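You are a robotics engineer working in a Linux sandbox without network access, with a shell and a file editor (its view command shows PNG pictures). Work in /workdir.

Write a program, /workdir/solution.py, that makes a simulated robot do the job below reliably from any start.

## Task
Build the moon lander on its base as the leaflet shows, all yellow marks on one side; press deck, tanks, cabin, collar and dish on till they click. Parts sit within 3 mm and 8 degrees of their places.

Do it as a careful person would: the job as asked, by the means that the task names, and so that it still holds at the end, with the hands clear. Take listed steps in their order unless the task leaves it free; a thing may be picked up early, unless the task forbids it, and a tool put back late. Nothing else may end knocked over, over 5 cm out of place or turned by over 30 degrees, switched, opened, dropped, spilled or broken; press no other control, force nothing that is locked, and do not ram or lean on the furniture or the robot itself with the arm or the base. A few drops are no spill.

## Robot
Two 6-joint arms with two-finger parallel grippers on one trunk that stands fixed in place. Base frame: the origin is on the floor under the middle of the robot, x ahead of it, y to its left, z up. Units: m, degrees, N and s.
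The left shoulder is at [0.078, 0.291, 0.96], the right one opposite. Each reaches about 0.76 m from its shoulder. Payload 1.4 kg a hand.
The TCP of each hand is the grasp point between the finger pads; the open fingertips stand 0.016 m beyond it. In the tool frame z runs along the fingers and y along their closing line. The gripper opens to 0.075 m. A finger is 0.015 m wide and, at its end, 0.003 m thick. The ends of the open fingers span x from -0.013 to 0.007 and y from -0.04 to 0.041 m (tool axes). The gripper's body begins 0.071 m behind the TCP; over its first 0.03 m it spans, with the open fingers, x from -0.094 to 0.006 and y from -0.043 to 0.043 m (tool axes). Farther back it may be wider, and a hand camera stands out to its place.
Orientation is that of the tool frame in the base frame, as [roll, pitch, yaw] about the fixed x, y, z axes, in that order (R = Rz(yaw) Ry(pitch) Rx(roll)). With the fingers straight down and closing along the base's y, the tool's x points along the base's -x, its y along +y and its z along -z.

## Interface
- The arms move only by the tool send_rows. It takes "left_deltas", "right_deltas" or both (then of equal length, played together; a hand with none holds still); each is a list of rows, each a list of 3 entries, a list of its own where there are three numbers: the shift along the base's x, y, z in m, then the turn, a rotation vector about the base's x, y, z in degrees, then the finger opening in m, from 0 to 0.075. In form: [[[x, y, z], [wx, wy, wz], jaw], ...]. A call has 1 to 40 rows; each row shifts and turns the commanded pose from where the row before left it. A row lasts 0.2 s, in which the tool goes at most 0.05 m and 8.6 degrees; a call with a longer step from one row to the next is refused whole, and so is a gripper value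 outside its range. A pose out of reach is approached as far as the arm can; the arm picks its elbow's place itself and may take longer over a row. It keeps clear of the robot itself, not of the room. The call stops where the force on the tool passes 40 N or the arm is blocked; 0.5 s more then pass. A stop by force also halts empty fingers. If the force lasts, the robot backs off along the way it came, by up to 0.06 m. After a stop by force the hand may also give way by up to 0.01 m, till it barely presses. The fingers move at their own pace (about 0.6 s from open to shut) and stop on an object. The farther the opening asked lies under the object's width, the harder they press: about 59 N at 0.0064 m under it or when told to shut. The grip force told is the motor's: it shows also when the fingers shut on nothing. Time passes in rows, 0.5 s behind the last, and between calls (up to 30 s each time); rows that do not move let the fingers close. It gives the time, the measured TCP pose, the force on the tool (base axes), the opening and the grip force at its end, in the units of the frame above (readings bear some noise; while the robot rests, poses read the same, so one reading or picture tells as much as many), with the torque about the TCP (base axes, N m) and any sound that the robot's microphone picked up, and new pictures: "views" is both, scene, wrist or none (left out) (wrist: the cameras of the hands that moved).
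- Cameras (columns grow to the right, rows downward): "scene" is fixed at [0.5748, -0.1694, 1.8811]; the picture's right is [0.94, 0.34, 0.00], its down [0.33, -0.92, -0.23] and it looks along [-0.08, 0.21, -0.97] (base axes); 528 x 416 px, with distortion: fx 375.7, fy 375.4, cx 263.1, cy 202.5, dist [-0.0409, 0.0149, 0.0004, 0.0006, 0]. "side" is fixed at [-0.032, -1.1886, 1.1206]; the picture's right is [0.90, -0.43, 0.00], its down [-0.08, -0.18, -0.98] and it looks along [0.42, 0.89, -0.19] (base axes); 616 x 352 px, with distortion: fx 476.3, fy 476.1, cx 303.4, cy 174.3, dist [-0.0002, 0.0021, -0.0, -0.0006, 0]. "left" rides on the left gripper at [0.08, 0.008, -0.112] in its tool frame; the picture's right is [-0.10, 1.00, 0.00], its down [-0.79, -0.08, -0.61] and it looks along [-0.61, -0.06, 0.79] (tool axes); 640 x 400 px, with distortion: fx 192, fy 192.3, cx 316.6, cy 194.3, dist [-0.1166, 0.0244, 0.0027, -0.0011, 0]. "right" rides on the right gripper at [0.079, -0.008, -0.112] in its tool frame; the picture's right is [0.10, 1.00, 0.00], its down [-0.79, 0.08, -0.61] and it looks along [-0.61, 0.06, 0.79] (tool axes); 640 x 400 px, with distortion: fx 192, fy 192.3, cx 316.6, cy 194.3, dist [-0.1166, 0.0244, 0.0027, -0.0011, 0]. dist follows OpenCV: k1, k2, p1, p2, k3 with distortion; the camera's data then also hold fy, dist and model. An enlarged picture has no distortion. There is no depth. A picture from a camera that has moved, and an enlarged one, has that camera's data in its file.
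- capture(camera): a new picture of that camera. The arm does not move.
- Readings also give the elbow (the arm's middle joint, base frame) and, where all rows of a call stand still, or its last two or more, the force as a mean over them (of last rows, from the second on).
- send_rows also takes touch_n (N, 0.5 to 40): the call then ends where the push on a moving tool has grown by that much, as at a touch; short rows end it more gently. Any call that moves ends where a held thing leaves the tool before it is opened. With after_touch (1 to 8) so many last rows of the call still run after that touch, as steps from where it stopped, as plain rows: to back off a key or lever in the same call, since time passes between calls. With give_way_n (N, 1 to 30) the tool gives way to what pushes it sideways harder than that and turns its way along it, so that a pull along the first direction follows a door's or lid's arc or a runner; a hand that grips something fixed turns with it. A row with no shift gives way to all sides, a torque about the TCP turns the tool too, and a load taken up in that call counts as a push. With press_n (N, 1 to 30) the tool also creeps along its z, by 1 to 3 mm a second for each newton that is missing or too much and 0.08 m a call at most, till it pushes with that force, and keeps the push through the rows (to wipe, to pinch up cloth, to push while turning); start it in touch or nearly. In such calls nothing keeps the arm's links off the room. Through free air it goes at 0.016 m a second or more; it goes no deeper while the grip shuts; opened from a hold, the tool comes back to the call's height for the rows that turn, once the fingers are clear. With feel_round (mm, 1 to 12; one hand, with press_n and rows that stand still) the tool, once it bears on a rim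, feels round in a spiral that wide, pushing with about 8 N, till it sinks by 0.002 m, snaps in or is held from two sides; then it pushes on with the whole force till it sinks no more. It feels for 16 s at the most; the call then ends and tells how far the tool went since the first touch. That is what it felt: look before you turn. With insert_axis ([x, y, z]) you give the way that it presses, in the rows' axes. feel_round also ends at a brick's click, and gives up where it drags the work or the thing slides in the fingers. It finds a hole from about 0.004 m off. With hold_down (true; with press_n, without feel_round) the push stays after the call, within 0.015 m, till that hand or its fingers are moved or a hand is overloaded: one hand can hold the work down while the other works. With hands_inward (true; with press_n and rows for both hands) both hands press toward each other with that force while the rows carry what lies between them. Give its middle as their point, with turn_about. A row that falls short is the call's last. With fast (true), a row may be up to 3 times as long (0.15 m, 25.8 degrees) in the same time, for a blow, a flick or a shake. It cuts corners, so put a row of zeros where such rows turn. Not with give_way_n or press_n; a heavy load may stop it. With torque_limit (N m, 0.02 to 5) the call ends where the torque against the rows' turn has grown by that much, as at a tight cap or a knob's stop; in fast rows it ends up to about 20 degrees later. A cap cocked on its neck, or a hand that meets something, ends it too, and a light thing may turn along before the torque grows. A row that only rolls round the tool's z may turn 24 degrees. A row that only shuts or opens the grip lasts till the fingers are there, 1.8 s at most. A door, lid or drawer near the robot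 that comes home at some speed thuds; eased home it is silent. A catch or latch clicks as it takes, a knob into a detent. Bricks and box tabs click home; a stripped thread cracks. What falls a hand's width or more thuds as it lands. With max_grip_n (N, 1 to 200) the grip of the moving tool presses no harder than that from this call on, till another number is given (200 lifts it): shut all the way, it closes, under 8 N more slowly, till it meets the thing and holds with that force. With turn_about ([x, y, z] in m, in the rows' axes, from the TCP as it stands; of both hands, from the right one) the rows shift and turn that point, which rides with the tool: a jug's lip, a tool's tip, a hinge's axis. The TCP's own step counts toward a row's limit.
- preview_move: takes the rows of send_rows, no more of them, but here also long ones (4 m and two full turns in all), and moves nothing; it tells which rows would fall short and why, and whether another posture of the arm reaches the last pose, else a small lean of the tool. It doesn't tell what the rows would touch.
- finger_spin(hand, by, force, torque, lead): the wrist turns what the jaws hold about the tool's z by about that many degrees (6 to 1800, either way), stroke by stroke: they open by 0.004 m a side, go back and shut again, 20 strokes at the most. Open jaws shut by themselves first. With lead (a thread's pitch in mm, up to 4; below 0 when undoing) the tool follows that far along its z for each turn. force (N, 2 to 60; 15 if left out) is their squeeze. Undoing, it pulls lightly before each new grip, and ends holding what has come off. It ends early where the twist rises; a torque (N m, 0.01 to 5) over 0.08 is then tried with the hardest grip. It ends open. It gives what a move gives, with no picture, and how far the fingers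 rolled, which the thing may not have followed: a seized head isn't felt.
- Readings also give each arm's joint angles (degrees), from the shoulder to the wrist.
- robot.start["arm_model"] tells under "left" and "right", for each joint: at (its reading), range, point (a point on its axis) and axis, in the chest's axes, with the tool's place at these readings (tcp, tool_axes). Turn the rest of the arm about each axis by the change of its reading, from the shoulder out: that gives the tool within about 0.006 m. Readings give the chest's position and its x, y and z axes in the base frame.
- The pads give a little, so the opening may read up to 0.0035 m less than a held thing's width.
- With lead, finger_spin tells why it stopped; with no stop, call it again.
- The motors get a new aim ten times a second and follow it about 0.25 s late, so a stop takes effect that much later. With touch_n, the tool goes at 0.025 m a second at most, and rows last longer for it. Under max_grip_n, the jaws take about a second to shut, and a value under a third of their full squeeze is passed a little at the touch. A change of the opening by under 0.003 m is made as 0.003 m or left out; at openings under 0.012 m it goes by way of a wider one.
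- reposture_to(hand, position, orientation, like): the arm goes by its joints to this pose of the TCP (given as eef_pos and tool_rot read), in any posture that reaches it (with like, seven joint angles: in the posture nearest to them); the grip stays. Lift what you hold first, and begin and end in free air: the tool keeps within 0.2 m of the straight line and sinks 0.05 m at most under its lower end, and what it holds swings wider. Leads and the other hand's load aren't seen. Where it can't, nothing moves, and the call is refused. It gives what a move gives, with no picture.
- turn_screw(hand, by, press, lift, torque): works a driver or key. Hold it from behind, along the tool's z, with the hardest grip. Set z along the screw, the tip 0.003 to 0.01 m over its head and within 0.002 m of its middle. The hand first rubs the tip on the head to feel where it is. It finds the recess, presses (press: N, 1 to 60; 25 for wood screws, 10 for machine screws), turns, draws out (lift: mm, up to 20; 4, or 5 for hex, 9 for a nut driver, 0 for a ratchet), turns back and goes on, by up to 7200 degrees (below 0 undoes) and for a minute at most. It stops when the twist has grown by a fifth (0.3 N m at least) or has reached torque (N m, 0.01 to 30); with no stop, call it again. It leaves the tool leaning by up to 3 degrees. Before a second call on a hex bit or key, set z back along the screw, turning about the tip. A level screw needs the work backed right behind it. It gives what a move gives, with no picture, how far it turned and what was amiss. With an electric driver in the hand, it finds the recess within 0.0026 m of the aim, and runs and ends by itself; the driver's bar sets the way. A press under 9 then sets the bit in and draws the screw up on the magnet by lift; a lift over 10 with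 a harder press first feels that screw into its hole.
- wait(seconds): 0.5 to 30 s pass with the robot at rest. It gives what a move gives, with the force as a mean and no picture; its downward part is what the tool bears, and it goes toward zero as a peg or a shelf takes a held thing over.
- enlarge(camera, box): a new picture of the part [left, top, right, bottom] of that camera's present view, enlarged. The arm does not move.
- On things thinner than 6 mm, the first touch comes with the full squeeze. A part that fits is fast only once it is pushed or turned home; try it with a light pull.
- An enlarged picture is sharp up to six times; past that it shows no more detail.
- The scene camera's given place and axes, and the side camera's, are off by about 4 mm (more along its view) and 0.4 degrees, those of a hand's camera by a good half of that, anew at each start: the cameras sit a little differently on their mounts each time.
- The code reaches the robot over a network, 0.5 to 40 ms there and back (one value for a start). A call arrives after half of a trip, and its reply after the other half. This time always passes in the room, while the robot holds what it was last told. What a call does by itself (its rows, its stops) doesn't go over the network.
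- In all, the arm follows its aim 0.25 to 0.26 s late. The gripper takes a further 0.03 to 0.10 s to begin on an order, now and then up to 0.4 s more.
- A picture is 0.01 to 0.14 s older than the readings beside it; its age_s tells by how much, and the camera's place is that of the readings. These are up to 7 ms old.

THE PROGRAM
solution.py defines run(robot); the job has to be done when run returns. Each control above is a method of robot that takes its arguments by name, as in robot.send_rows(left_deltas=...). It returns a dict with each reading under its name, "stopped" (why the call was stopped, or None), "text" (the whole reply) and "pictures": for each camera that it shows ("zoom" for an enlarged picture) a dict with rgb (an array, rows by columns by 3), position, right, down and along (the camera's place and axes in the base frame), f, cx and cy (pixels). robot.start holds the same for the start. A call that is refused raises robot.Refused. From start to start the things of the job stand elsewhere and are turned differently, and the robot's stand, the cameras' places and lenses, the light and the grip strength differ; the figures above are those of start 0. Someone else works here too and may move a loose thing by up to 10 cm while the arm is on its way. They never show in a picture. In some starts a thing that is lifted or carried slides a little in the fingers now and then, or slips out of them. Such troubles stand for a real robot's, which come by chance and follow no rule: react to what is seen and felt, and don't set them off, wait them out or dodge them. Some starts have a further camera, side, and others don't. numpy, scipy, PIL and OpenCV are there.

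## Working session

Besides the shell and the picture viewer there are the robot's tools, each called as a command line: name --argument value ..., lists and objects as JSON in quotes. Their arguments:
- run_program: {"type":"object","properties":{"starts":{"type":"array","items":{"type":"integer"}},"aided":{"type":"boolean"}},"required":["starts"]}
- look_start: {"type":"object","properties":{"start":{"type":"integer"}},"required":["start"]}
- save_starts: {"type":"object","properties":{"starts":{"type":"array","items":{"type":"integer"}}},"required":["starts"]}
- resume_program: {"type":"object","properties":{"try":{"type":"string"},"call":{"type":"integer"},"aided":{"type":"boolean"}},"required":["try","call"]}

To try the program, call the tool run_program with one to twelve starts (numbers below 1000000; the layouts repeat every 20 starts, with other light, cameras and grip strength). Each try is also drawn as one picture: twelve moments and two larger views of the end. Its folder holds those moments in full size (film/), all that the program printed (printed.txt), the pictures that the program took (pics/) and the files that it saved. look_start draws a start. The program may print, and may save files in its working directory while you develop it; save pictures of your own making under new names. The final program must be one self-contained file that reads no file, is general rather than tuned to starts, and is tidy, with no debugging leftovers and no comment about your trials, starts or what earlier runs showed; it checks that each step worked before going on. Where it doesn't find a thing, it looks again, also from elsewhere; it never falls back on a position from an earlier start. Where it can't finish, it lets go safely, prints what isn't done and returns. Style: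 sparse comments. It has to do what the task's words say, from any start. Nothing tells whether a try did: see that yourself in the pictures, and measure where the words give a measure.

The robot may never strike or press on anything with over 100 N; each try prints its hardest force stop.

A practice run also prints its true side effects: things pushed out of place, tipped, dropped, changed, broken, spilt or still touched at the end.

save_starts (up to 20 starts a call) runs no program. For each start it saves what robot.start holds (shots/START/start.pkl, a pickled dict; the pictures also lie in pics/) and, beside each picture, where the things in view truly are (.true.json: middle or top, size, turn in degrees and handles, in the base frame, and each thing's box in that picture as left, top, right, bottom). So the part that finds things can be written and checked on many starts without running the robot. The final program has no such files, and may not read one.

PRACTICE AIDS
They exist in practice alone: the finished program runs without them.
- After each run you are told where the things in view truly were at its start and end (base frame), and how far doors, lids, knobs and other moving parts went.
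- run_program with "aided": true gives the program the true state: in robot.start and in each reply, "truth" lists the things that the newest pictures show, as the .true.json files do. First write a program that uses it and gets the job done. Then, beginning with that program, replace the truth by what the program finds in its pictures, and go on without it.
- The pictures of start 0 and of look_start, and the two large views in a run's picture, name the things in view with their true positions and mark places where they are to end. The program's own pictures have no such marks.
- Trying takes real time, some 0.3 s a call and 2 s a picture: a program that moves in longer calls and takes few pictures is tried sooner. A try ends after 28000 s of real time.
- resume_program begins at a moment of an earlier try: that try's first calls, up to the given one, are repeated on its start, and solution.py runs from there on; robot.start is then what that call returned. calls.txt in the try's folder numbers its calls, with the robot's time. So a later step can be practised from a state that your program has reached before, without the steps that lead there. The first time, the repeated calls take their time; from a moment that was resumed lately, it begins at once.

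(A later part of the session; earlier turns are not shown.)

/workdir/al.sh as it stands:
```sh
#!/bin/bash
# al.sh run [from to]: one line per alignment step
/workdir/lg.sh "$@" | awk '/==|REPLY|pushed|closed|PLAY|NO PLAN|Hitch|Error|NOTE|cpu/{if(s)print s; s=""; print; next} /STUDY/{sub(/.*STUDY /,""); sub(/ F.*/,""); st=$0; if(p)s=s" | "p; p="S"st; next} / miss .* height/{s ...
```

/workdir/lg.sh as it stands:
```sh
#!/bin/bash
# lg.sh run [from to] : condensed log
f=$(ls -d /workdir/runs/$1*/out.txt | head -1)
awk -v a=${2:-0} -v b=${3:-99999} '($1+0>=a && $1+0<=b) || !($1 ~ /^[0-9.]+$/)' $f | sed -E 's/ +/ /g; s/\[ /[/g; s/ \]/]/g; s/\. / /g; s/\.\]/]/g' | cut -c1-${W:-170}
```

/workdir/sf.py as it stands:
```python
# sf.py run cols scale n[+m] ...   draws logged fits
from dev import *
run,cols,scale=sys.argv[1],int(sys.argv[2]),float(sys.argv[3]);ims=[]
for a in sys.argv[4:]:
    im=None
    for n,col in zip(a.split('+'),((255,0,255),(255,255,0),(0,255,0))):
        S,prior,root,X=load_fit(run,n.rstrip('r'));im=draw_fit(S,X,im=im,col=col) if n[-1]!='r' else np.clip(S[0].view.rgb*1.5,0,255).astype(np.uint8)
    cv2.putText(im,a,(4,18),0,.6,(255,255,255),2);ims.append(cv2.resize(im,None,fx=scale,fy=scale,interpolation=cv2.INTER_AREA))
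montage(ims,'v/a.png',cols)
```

run_program --starts '[8,10]' --aided true

```text
start 8: the program ran to its end; ended at 395 s after 321 calls; force stops 0; side effects: none; picture: runs/012_start8/film.png
truly, at the start (base frame, m): engine bell middle [0.281, 0.077, 0.766], turned 78.0 degrees; landing leg middle [0.513, -0.228, 0.783], turned -120.0 degrees; landing leg middle [0.386, -0.255, 0.758], turned -79.0 degrees; landing leg middle [0.515, -0.294, 0.783], turned -180.0 degrees; landing leg middle [0.514, -0.384, 0.754], turned -122.0 degrees; solar wing middle [0.417, -0.17, 0.756], turned -80.0 degrees; solar wing middle [0.292, -0.024, 0.756], turned 122.0 degrees; moon rover middle [0.31, -0.278, 0.758], turned -42.0 degrees; descent deck middle [0.485, 0.195, 0.774], turned -90.0 degrees; orange lander tank middle [0.4, 0.376, 0.763], turned -49.0 degrees; orange lander tank middle [0.319, 0.263, 0.763], turned 124.0 degrees; white lander tank middle [0.346, 0.45, 0.754], turned 3.0 degrees; white lander tank middle [0.29, 0.217, 0.763], turned 167.0 degrees; crew cabin middle [0.589, 0.447, 0.763], turned -5.0 degrees; docking collar middle [0.324, -0.356, 0.759], turned 15.0 degrees; dish antenna middle [0.39, -0.396, 0.761], turned -141.0 degrees
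truly, at the end (base frame, m): engine bell middle [0.451, 0.0, 0.79], turned -74.0 degrees; landing leg middle [0.514, -0.228, 0.783], turned -117.0 degrees; landing leg middle [0.416, -0.349, 0.758], turned -73.0 degrees; landing leg middle [0.515, -0.294, 0.783], turned -180.0 degrees; landing leg middle [0.514, -0.384, 0.754], turned -122.0 degrees; solar wing middle [0.417, -0.17, 0.756], turned -80.0 degrees; solar wing middle [0.292, -0.024, 0.756], turned 122.0 degrees; moon rover middle [0.374, 0.0, 0.774], turned -90.0 degrees; descent deck middle [0.451, 0.0, 0.833], turned -90.0 degrees; orange lander tank middle [0.451, 0.04, 0.833], turned 120.0 degrees; orange lander tank middle [0.451, -0.04, 0.833], turned -30.0 degrees; white lander tank middle [0.491, 0.0, 0.833], turned 32.0 degrees; white lander tank middle [0.411, 0.0, 0.833], turned -148.0 degrees; crew cabin middle [0.599, 0.488, 0.763], turned -6.0 degrees; docking collar middle [0.324, -0.356, 0.759], turned 15.0 degrees; dish antenna middle [0.39, -0.396, 0.761], turned -141.0 degrees

start 10: the program ran to its end; ended at 319 s after 275 calls; force stops 0; side effects: lander deck is still touched; lander tank1 is still touched; picture: runs/012_start10/film.png
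truly, at the start (base frame, m): engine bell middle [0.394, 0.144, 0.766], turned 147.0 degrees; landing leg middle [0.615, -0.198, 0.783], turned -180.0 degrees; landing leg middle [0.414, -0.182, 0.758], turned -98.0 degrees; landing leg middle [0.568, -0.255, 0.758], turned 20.0 degrees; landing leg middle [0.465, -0.408, 0.754], turned 51.0 degrees; solar wing middle [0.555, -0.141, 0.756], turned -2.0 degrees; solar wing middle [0.391, -0.04, 0.756], turned 78.0 degrees; moon rover middle [0.413, -0.298, 0.758], turned 113.0 degrees; descent deck middle [0.585, 0.195, 0.774], turned -90.0 degrees; orange lander tank middle [0.46, 0.396, 0.763], turned 123.0 degrees; orange lander tank middle [0.475, 0.235, 0.763], turned -90.0 degrees; white lander tank middle [0.391, 0.427, 0.754], turned -112.0 degrees; white lander tank middle [0.403, 0.223, 0.763], turned -102.0 degrees; crew cabin middle [0.575, 0.409, 0.771], turned -137.0 degrees; docking collar middle [0.591, -0.387, 0.759], turned -112.0 degrees; dish antenna middle [0.517, -0.272, 0.761], turned 86.0 degrees
truly, at the end (base frame, m): engine bell middle [0.551, 0.001, 0.79], turned 80.0 degrees; landing leg middle [0.615, -0.198, 0.783], turned -180.0 degrees; landing leg middle [0.414, -0.182, 0.758], turned -98.0 degrees; landing leg middle [0.568, -0.255, 0.758], turned 20.0 degrees; landing leg middle [0.465, -0.408, 0.754], turned 51.0 degrees; solar wing middle [0.555, -0.141, 0.756], turned -2.0 degrees; solar wing middle [0.391, -0.04, 0.756], turned 78.0 degrees; moon rover middle [0.474, 0.0, 0.774], turned 90.0 degrees; descent deck middle [0.551, 0.0, 0.833], turned -90.0 degrees; orange lander tank middle [0.55, 0.04, 0.833], turned 26.0 degrees; orange lander tank middle [0.551, -0.04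, 0.833], turned -119.0 degrees; white lander tank middle [0.391, 0.427, 0.754], turned -112.0 degrees; white lander tank middle [0.403, 0.223, 0.763], turned -102.0 degrees; crew cabin middle [0.575, 0.41, 0.771], turned -137.0 degrees; docking collar middle [0.591, -0.387, 0.759], turned -112.0 degrees; dish antenna middle [0.517, -0.272, 0.761], turned 86.0 degrees
```

```bash
cd /workdir; ./al.sh 012_start8 | cut -c1-500; echo; ./al.sh 012_start10 | cut -c1-500
```

```text
 21.8 PLAY left [0.138 0.027 0.073 -0.024]
 38.0 PLAY right [0.107 -0.008 0.087 -0]
 38.0 == bell pick right 0.0 q [58 45 85 51 71 -88]
 51.1 closed on 28.5 of 30.2
 52.9 == bell fit right 0.0 q [37 49 71 45 97 42]
 | [-8.03 -5.62] h29.1 t0.4 | [-2.16 -0.55] h7.1 t0.2 | [0.26 0.96] h10.5 t0.7 | [1.23 -2.46] h9.0 t0.4 | [0.05 -0.89] h9.0 t0.4 | [-0.32 -0.78] h8.5 t0.3 | [-0.36 -0.79] h8.5 t0.3 | S[-1.7 -1.73 44.45] [-0.7 1.2 -0.7]
 83.6 pushed 4 clicked False F [-2.4 -1.7 6]
 | S[-1.32 -1.65 34.42] [0.2 -0.3 0.3] | S[0.28 0.01 0.81] [-0.9 0.6 0]
 89.2 == rover pick right 0.3 q [-2 10 150 4 70 -41]
 102.2 closed on 33.1 of 34.0
 104.0 == rover fit right 0.2 q [46 37 103 23 103 51]
 | [-10.5 -5.9] h20.0 t1.2 | [0.54 -2.18] h11.5 t0.6 | [0.52 -1.51] h5.1 t0.5 | [-0.43 -0.56] h5.2 t0.5 | [-0.42 -0.55] h5.2 t0.6
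 121.7 pushed 4 clicked False F [-1.2 -2 5.6]
 | S[0.26 -0.04 4.07] [-1.2 -0.6 0.2]
 124.5 pushed 8 clicked False F [-1.5 -2 10.5]
 | S[0.23 -0.05 1.26] [-1.3 -0.6 0.3] | S[0.18 0 1.22] [-1.2 -0.6 0.2]
 129.8 == deck pick left 0.0 q [13 44 89 35 92 13]
 150.4 closed on 33.4 of 33.8
 152.1 == deck fit left 0.0 q [36 53 59 58 98 36]
 | [-3.57 0.01] h19.9 t0.7 | [2.2 -0.73] h7.8 t0.4 | [0.73 -0.35] h6.2 t0.4 | [0.52 -0.18] h6.2 t0.4
 167.7 pushed 4 clicked False F [-5.9 3.2 5.6]
 | S[-0.6 0.29 11.02] [0.9 1.3 0.3]
 171.1 REPLY None ['heard: snap']
 171.1 pushed 14 clicked False F [-3.5 2.8 15.5]
 | S[-0.34 0.1 2.64] [1.4 1.9 0.3]
 175.3 pushed 22 clicked False F [-4.8 4.4 23.7]
 | S[-0.33 -0.04 0.62] [1.4 1.8 0.3]
 180.3 pushed 30 clicked False F [-5 3.7 29.9]
 | S[-0.3 -0.03 0.62] [1.4 1.8 0.3] | S[-0.3 -0.05 0.61] [1.4 1.8 0.3]
 185.7 == orange tank pick left 0.3 q [-9 36 110 40 112 92]
 197.3 closed on 24.8 of 26.1
 199.1 == orange tank fit left 0.3 q [30 45 76 51 69 -58]
 | [-6.24 4.11] h18.5 t2.2 | [1.5 2.08] h11.8 t1.6 | [-0.31 -0.42] h8.7 t1.5
 217.5 pushed 4 clicked False F [-2.8 0.7 5.2]
 | S[-0.3 -0.21 4.69] [-1.3 -0.2 -0.1]
 220.7 REPLY None ['heard: snap']
 220.7 pushed 14 clicked False F [-4.1 1.5 15.9]
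 | S[-0.19 -0.31 0.85] [-1.6 -0.2 -0.2]
 224.6 pushed 22 clicked False F [-2.7 0.8 24.8]
 | S[-0.14 -0.06 -0.23] [-0.8 0.2 -0.4]
 229.4 pushed 30 clicked False F [0.1 -0.4 30.9]
 | S[-0.07 -0.06 -0.31] [-0.6 0.1 -0.6] | S[-0.02 -0.09 -0.36] [-0.3 0.3 -0.9]
 234.5 == orange tank pick left 0.4 q [12 19 138 23 111 75]
 253.0 closed on 24.8 of 26.1
 254.8 == orange tank fit left 0.2 q [37 56 56 57 70 -51]
 | [-6.48 4.76] h22.1 t0.9 | [-0.43 -0.09] h11.1 t0.3 | S[-0.24 -0.6 6.87] [-0.6 1.1 -0.2]
 270.6 pushed 4 clicked False F [-3.8 2 5.4]
 | S[0.67 -0.44 0.93] [-0.9 1.5 -0.2]
 273.7 REPLY None ['heard: snap']
 273.7 pushed 14 clicked False F [-2.5 0.7 15.1]
 | S[0.56 -0.47 0.29] [-0.9 1.8 -0.2]
 277.6 pushed 22 clicked False F [-0.2 -0.4 24.7]
 | S[0.99 -0.35 -0.85] [-1.1 1.1 -0.3]
 282.3 pushed 30 clicked False F [-2.6 -0.6 30.4]
 | S[0.91 -0.42 -0.86] [-1.2 1.5 0.1] | S[1.03 -0.56 -1.15] [-1.6 0.9 0.5]
 288.1 == white tank pick left 0.3 q [-32 27 126 18 70 -58]
 301.4 closed on 24.6 of 26.1
 303.1 == white tank fit left 0.7 q [35 55 57 52 101 33]
 | [-8.82 1.09] h25.7 t0.6 | [-0.37 3.66] h1.1 t1.0 | [3.63 0.77] h8.1 t0.3 | [0.11 1.43] h3.4 t0.5 | [4.02 -2.05] h10.6 t1.0 | [3.11 -2.47] h10.3 t0.7 | [0.51 -0.37] h6.0 t0.2
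 323.9 pushed 4 clicked False F [-3.7 2.6 5.7]
 | S[0.29 -0.13 5.6] [0.5 0.6 0.5]
 327.0 REPLY None ['heard: snap']
 327.0 pushed 14 clicked False F [-4.1 3.2 16.1]
 | S[0.7 -0.1 0.51] [0.8 1.3 0.6]
 330.9 pushed 22 clicked False F [-3.5 1.7 23.9]
 | S[0.53 0 -0.6] [1 1.7 0.7]
 335.6 pushed 30 clicked False F [-1.3 0.2 30.3]
 | S[0.51 0.03 -0.66] [1 2.1 0.9] | S[0.45 0.07 -0.61] [1.1 2.3 1.3]
 341.4 == white tank pick left 0.3 q [15 10 151 3 78 -27]
 356.1 closed on 24.6 of 26.1
 357.8 == white tank fit left 0.2 q [41 40 83 43 103 40]
 | [-9.92 6.63] h24.9 t1.2 | [0.24 0.06] h13.3 t0.6 | [0.08 0.16] h7.4 t0.1
 371.9 pushed 4 clicked False F [-2.5 2.7 4.7]
 | S[-0.19 0.42 1.23] [0.9 1.2 -0.1]
 375.0 REPLY None ['heard: snap']
 375.0 pushed 14 clicked False F [-1.8 1.6 15.2]
 | S[-0.2 0.38 0.89] [0.9 1.1 -0]
 379.0 pushed 22 clicked False F [-1.7 2.1 23]
 | S[0.08 0.03 -0.34] [0.4 0.6 0.2]
 383.7 pushed 30 clicked False F [-1.1 0.8 28.9]
 | S[0.09 0.06 -0.34] [0.1 0.7 0.2] | S[0.08 0.06 -0.35] [0.2 0.4 0.2]
 388.9 == cabin pick left 0.0 q [-17 68 50 44 81 -21]
 raise Hitch(f"the {part.kind.name} is not where it was")
dev.Hitch: the cabin is not where it was
 394.6 cpu 28.726704207 real 859.8685185909271


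 19.5 PLAY left [0.077 0.032 0.045 0.012]
 34.8 PLAY right [0.089 0.055 0.056 0.061]
 34.8 == bell pick left 0.1 q [33 31 111 35 119 92]
 52.5 closed on 28.3 of 30.2
 54.2 == bell fit left 0.0 q [35 58 56 38 106 34]
 | [-9.22 4.43] h25.8 t0.3 | [-1.16 2.32] h6.8 t0.5 | [0.74 -2.55] h18.2 t1.2 | [-2.07 1.01] h4.5 t0.9 | [-1.33 0.53] h6.1 t0.7 | [-1.32 0.54] h6.1 t0.7 | [1.05 -0.42] h11.0 t0.3 | [0.2 0.09] h10.7 t0.1 | S[-1.93 1.55 41.93] [1.1 1.6 -1.1]
 82.5 pushed 4 clicked False F [-3.2 2.6 4.6]
 | S[-0.45 0.6 2.46] [0 0.3 -0.4] | S[-0.48 0.62 0.46] [0 0.2 -0.3]
 87.6 == rover pick right 0.3 q [-0 25 128 5 83 -23]
 106.1 closed on 33.1 of 34.0
 107.8 == rover fit right 0.1 q [39 53 72 36 105 36]
 | [-8.67 -5.45] h27.0 t0.9 | [0.31 1.02] h7.8 t0.4 | [-2.32 -2.85] h2.1 t1.2 | [-0.58 -1.62] h4.3 t0.6 | [-0.31 -1.45] h4.4 t0.4 | [-0.62 -0.62] h4.7 t0.5 | [0.04 -0.09] h5.6 t0.1
 129.7 pushed 4 clicked False F [-3.1 -3.5 5.3]
 | S[0.03 -0 2.33] [-1 -0.5 0.1] | S[-0.2 0 0.73] [-0.9 -0.4 0]
 134.9 == deck pick left 0.1 q [13 48 83 17 96 13]
 156.0 closed on 33.3 of 33.8
 157.7 == deck fit left 0.0 q [35 57 53 42 106 33]
 | [-10.03 1.76] h21.7 t0.8 | [-1.83 2.53] h4.7 t0.7 | [1.73 0.13] h12.1 t0.6 | [0.37 1.09] h9.4 t0.1 | [-0.39 -0.33] h9.4 t0.1
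 175.3 pushed 4 clicked False F [1.5 -1.3 8.5]
 | S[-0.27 0.05 12.61] [0.7 0.9 -0.1]
 178.6 REPLY None ['heard: snap']
 178.6 pushed 14 clicked False F [-1.6 2 16.3]
 | S[0.02 -0.14 2.32] [1.1 1.4 -0]
 182.7 pushed 22 clicked False F [0 1.3 23.6]
 | S[-0.12 -0.09 0.67] [1.1 1.4 0]
 188.4 pushed 30 clicked False F [-3.9 4.3 29.6]
 | S[0.04 -0.06 0.57] [0.9 1.3 0] | S[0.08 -0.04 0.45] [0.4 0.6 0]
 194.5 == orange tank pick left 0.4 q [-13 30 123 -4 92 5]
 206.2 closed on 24.5 of 26.1
 207.9 == orange tank fit left 0.0 q [25 55 57 46 68 -46]
 | [-10.41 -0.05] h20.7 t2.3 | [0.75 1.43] h6.2 t0.9 | [-2.69 -3.39] h5.7 t1.0 | [-1.22 1.29] h3.1 t1.1 | [-2.77 -0.87] h2.1 t0.9 | [-0.95 1.14] h3.8 t1.0 | [1.12 0.24] h8.9 t0.8 | [-3.47 3.35] h1.5 t1.3 | [-1.92 1.14] h5.8 t1.6 | S[0.79 1.43 10.48] [-1.1 -0.9 1.1] | S[-0.04 0.73 7.07] [-1.1 -0.6 0.8] | [-0.53 0.38] h10.7 t1.2 | [-0.48 0.09] h10.1 t1.2 | S[0.1 0.3 9.16] [-1.5 -0.5 0.7]
 244.7 pushed 4 clicked False F [-1.9 1.9 5.5]
 | S[-0.23 -0.23 1.24] [-2 -0.2 0.4]
 247.8 REPLY None ['heard: snap']
 247.8 pushed 14 clicked False F [-0.3 -0.1 16.8]
 | S[-0.19 -0.31 0.85] [-2.1 -0.2 0.3]
 251.8 pushed 22 clicked False F [-1.9 1 24.6]
 | S[0.43 -0.06 -0.3] [-1.3 -0.3 0.1]
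 256.5 pushed 30 clicked False F [-2 0.1 29.7]
 | S[0.53 -0.12 -0.36] [-1.2 -0.3 0.1] | S[0.47 -0.04 -0.44] [-0.7 -0.3 -0.1]
 262.2 == orange tank pick right 0.8 q [52 74 47 9 85 -6]
 288.8 closed on 24.9 of 26.1
 290.5 == orange tank fit right 1.3 q [28 38 100 -10 90 -0]
 | [-0.59 -4.32] h23.6 t0.3 | [0.7 -1.05] h9.5 t0.3 | [0.2 -0.08] h9.5 t0.3
 305.2 pushed 4 clicked False F [-4.2 -2.2 6.5]
 | S[-0.01 -0.01 4.77] [0.2 0.8 -0.6]
 308.3 pushed 14 clicked False F [-2.3 -0.9 14.5]
 | S[0.45 0.06 0.74] [0.3 1.1 -0.8]
 312.4 REPLY None ['heard: snap']
 312.4 pushed 22 clicked False F [-1 -1 22.5]
 | S[0.66 0.1 0.58] [0.2 1.1 -0.7]
 318.2 REPLY stopped in row 23 (right hand): the arm was blocked (hand on something outside); the commanded pose is now the measured one ['stops so far: 1', 'stopped in r
 | S[0.92 0.12 -0.32] [0.4 0.9 -0.8]
 raise Hitch(f"the {self.name} arm was stopped")
dev.Hitch: the right arm was stopped
 318.2 cpu 24.599756662 real 618.876825094223
```

```bash
cd /workdir
cat > mv.py <<'EOF'
import numpy as np,sys,glob
np.set_printoptions(precision=2,suppress=True,linewidth=220)
for run in sys.argv[1:]:
  for f in glob.glob(f'runs/{run}*/moves.txt'):
    D=np.loadtxt(f);t,side,n,hold=D[:,:4].T;before,way,aim,motor,after=D[:,4:].reshape(-1,5,6).transpose(1,0,2)
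    for s in (-1,1):
      for j in range(4):
        out=[]
        for w in (-1,1):
          for lo,hi in ((0,.6),(.6,2),(2,12),(12,400)):
            k=(side==s)&(way[:,j]==w)&(hold>=3)&(abs(motor-before)[:,j]>lo)&(abs(motor-before)[:,j]<=hi)
            lag=(aim-after)[k,j];out.append(f'{lag.mean():+.2f}~{lag.std():.2f}({k.sum()})' if k.any() else '-')
        print(f[5:17],s,'J',j+1,' '.join(out[:4]),'|',' '.join(out[4:]))
EOF
python mv.py 012; python - <<'EOF'
import numpy as np
np.set_printoptions(precision=2,suppress=True,linewidth=220)
D=np.loadtxt('/workdir/runs/012_start10/moves.txt');t,side,n,hold=D[:,:4].T;before,way,aim,motor,after=D[:,4:].reshape(-1,5,6).transpose(1,0,2)
for i in np.flatnonzero(((t>56)&(t<76))|((t>210)&(t<232))):
    print(t[i],'want',(motor-before)[i,:4],'lead',(aim-before)[i,:3],'got',(after-before)[i,:5],'lag',(aim-after)[i,:3])
EOF
```

```text
012_start10/ -1 J 1 -0.44~0.06(8) -0.44~0.10(2) - -0.48~0.00(1) | +0.49~0.11(14) +0.36~0.06(3) - +0.34~0.17(5)
012_start10/ -1 J 2 -1.70~0.33(3) -1.75~0.15(2) - -1.51~0.00(1) | +1.32~0.21(2) +1.44~0.29(9) +1.29~0.33(4) +1.38~0.34(5)
012_start10/ -1 J 3 -0.53~0.43(9) -0.51~0.75(5) -1.48~0.29(2) -1.16~1.16(3) | +0.21~0.25(5) +0.66~0.35(5) +0.89~0.36(3) +0.24~0.40(2)
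012_start10/ -1 J 4 - -0.96~0.23(2) -1.05~0.32(7) -0.60~0.12(4) | +0.22~0.00(1) - +0.82~0.00(1) +0.56~0.58(2)
012_start10/ 1 J 1 -0.43~0.03(3) -0.32~0.00(1) - -0.15~0.00(1) | +0.37~0.09(8) +0.23~0.02(2) - +0.20~0.24(4)
012_start10/ 1 J 2 - - - - | +1.75~0.43(5) +1.56~0.27(4) +1.22~0.14(3) +1.38~0.35(5)
012_start10/ 1 J 3 -1.51~0.40(7) -1.40~0.00(1) -1.53~0.19(2) -1.45~0.20(2) | -0.03~0.00(1) +0.84~0.07(4) - +0.42~0.20(2)
012_start10/ 1 J 4 - -1.22~0.00(1) -1.20~0.28(4) -0.62~0.14(4) | - +1.16~0.00(1) - +0.89~0.00(1)
012_start8/m -1 J 1 -0.74~0.13(5) -0.56~0.03(3) - -0.63~0.15(5) | +0.39~0.17(11) +0.32~0.03(3) - +0.22~0.16(7)
012_start8/m -1 J 2 -1.43~0.23(2) -2.64~0.00(1) - -1.19~0.24(3) | +1.26~0.30(3) +1.27~0.34(13) +0.97~0.23(7) +1.36~0.64(7)
012_start8/m -1 J 3 -1.01~0.13(3) -1.16~0.42(4) -1.61~0.00(1) -1.19~0.90(6) | +0.90~0.43(5) +0.41~0.38(10) +1.07~0.62(4) +0.57~0.31(5)
012_start8/m -1 J 4 - -0.51~0.00(1) -0.76~0.50(11) -0.75~0.32(6) | - - +0.80~0.00(1) +0.94~0.60(4)
012_start8/m 1 J 1 -0.61~0.08(4) -0.48~0.06(2) - -0.56~0.03(2) | +0.56~0.07(7) +0.43~0.10(2) - +0.26~0.06(3)
012_start8/m 1 J 2 -0.97~0.00(1) - - -1.11~0.00(1) | +1.22~0.01(2) +1.79~1.02(7) +1.32~0.20(2) +1.07~0.13(3)
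012_start8/m 1 J 3 -0.80~0.16(7) - - -0.86~0.32(3) | +0.73~0.10(3) +0.78~0.40(2) +1.50~1.00(3) +0.35~0.04(2)
012_start8/m 1 J 4 - -1.20~0.00(1) -1.60~1.56(6) -0.66~0.19(2) | - - +0.68~0.00(1) +0.49~0.01(2)
59.4 want [  1.33  29.85 -65.41  11.28] lead [  1.7   30.96 -66.59] got [  1.26  29.43 -65.21  11.55 -12.2 ] lag [ 0.43  1.54 -1.38]
62.0 want [-0.24  1.77  0.56 -2.53] lead [-0.58  3.18  1.37] got [-0.16  1.46  1.54 -2.76  0.23] lag [-0.42  1.72 -0.17]
64.1 want [ 0.23  0.   -0.64  0.  ] lead [ 0.65  0.09 -1.95] got [ 0.21  0.03 -1.95  0.58 -0.05] lag [ 0.44  0.07 -0.01]
66.2 want [-0.25  0.6   0.59  0.23] lead [-0.64  2.23  0.71] got [-0.15  1.16  0.23  0.91  0.15] lag [-0.48  1.07  0.48]
68.0 want [-0.11  0.   -0.68  0.  ] lead [-0.56 -0.1  -1.08] got [-0.1   0.1  -0.54  0.08 -0.1 ] lag [-0.47 -0.2  -0.55]
69.9 want [-0.07  0.   -0.42  0.  ] lead [-0.53 -0.1  -0.92] got [-0.09 -0.08  0.15 -0.06  0.04] lag [-0.44 -0.02 -1.08]
71.8 want [-0.05  0.   -0.42  0.  ] lead [-0.5  -0.1  -1.04] got [-0.14  0.07 -0.95  0.05 -0.07] lag [-0.36 -0.17 -0.09]
73.7 want [0.03 0.   0.34 0.  ] lead [ 0.05 -0.1   0.71] got [ 0.1  -0.12  0.21  0.16 -0.09] lag [-0.05  0.02  0.5 ]
212.9 want [ 37.83  31.09 -69.2   47.46] lead [ 38.56  32.26 -70.29] got [ 38.05  31.53 -70.64  49.03 -26.3 ] lag [0.52 0.73 0.36]
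215.3 want [-1.2  -0.28  3.79 -5.12] lead [-1.64 -1.89  4.47] got [-1.1   0.28  3.08 -4.59 -1.61] lag [-0.54 -2.17  1.38]
217.0 want [0.29 0.   0.   0.  ] lead [ 0.88 -0.43  0.55] got [ 0.54  0.11 -0.2   0.43  0.02] lag [ 0.34 -0.54  0.75]
218.8 want [-0.56  0.   -0.23  0.  ] lead [-1.07 -0.43 -0.3 ] got [-0.54  0.2  -0.02  0.3   0.09] lag [-0.53 -0.63 -0.29]
220.5 want [ 0.19  0.   -0.46  0.  ] lead [ 0.6  -0.43 -0.66] got [ 0.26  0.06 -0.04  0.11 -0.03] lag [ 0.34 -0.49 -0.62]
222.2 want [-0.32  0.   -0.57  0.  ] lead [-0.85 -0.43 -0.88] got [-0.34 -0.06 -0.16  0.04  0.03] lag [-0.51 -0.37 -0.73]
223.9 want [ 0.19  0.   -0.38  0.  ] lead [ 0.55 -0.43 -0.98] got [ 0.12  0.03 -0.92  0.01  0.02] lag [ 0.43 -0.46 -0.06]
225.7 want [0.08 0.   0.25 0.  ] lead [ 0.49 -0.43  1.42] got [0.07 0.08 1.34 0.13 0.08] lag [ 0.42 -0.51  0.08]
227.4 want [ 0.2   0.   -1.27  0.  ] lead [ 0.73 -0.43 -1.49] got [ 0.15  0.01 -0.77  0.02  0.05] lag [ 0.58 -0.44 -0.71]
229.1 want [ 0.03  0.   -0.62  0.  ] lead [ 0.05 -0.43 -1.18] got [-0.03  0.01 -1.68  0.57  0.06] lag [ 0.09 -0.44  0.49]
231.2 want [0.   1.27 0.   0.  ] lead [0.03 2.13 0.29] got [-0.05  1.23  0.02  0.12 -0.07] lag [0.07 0.91 0.27]
```

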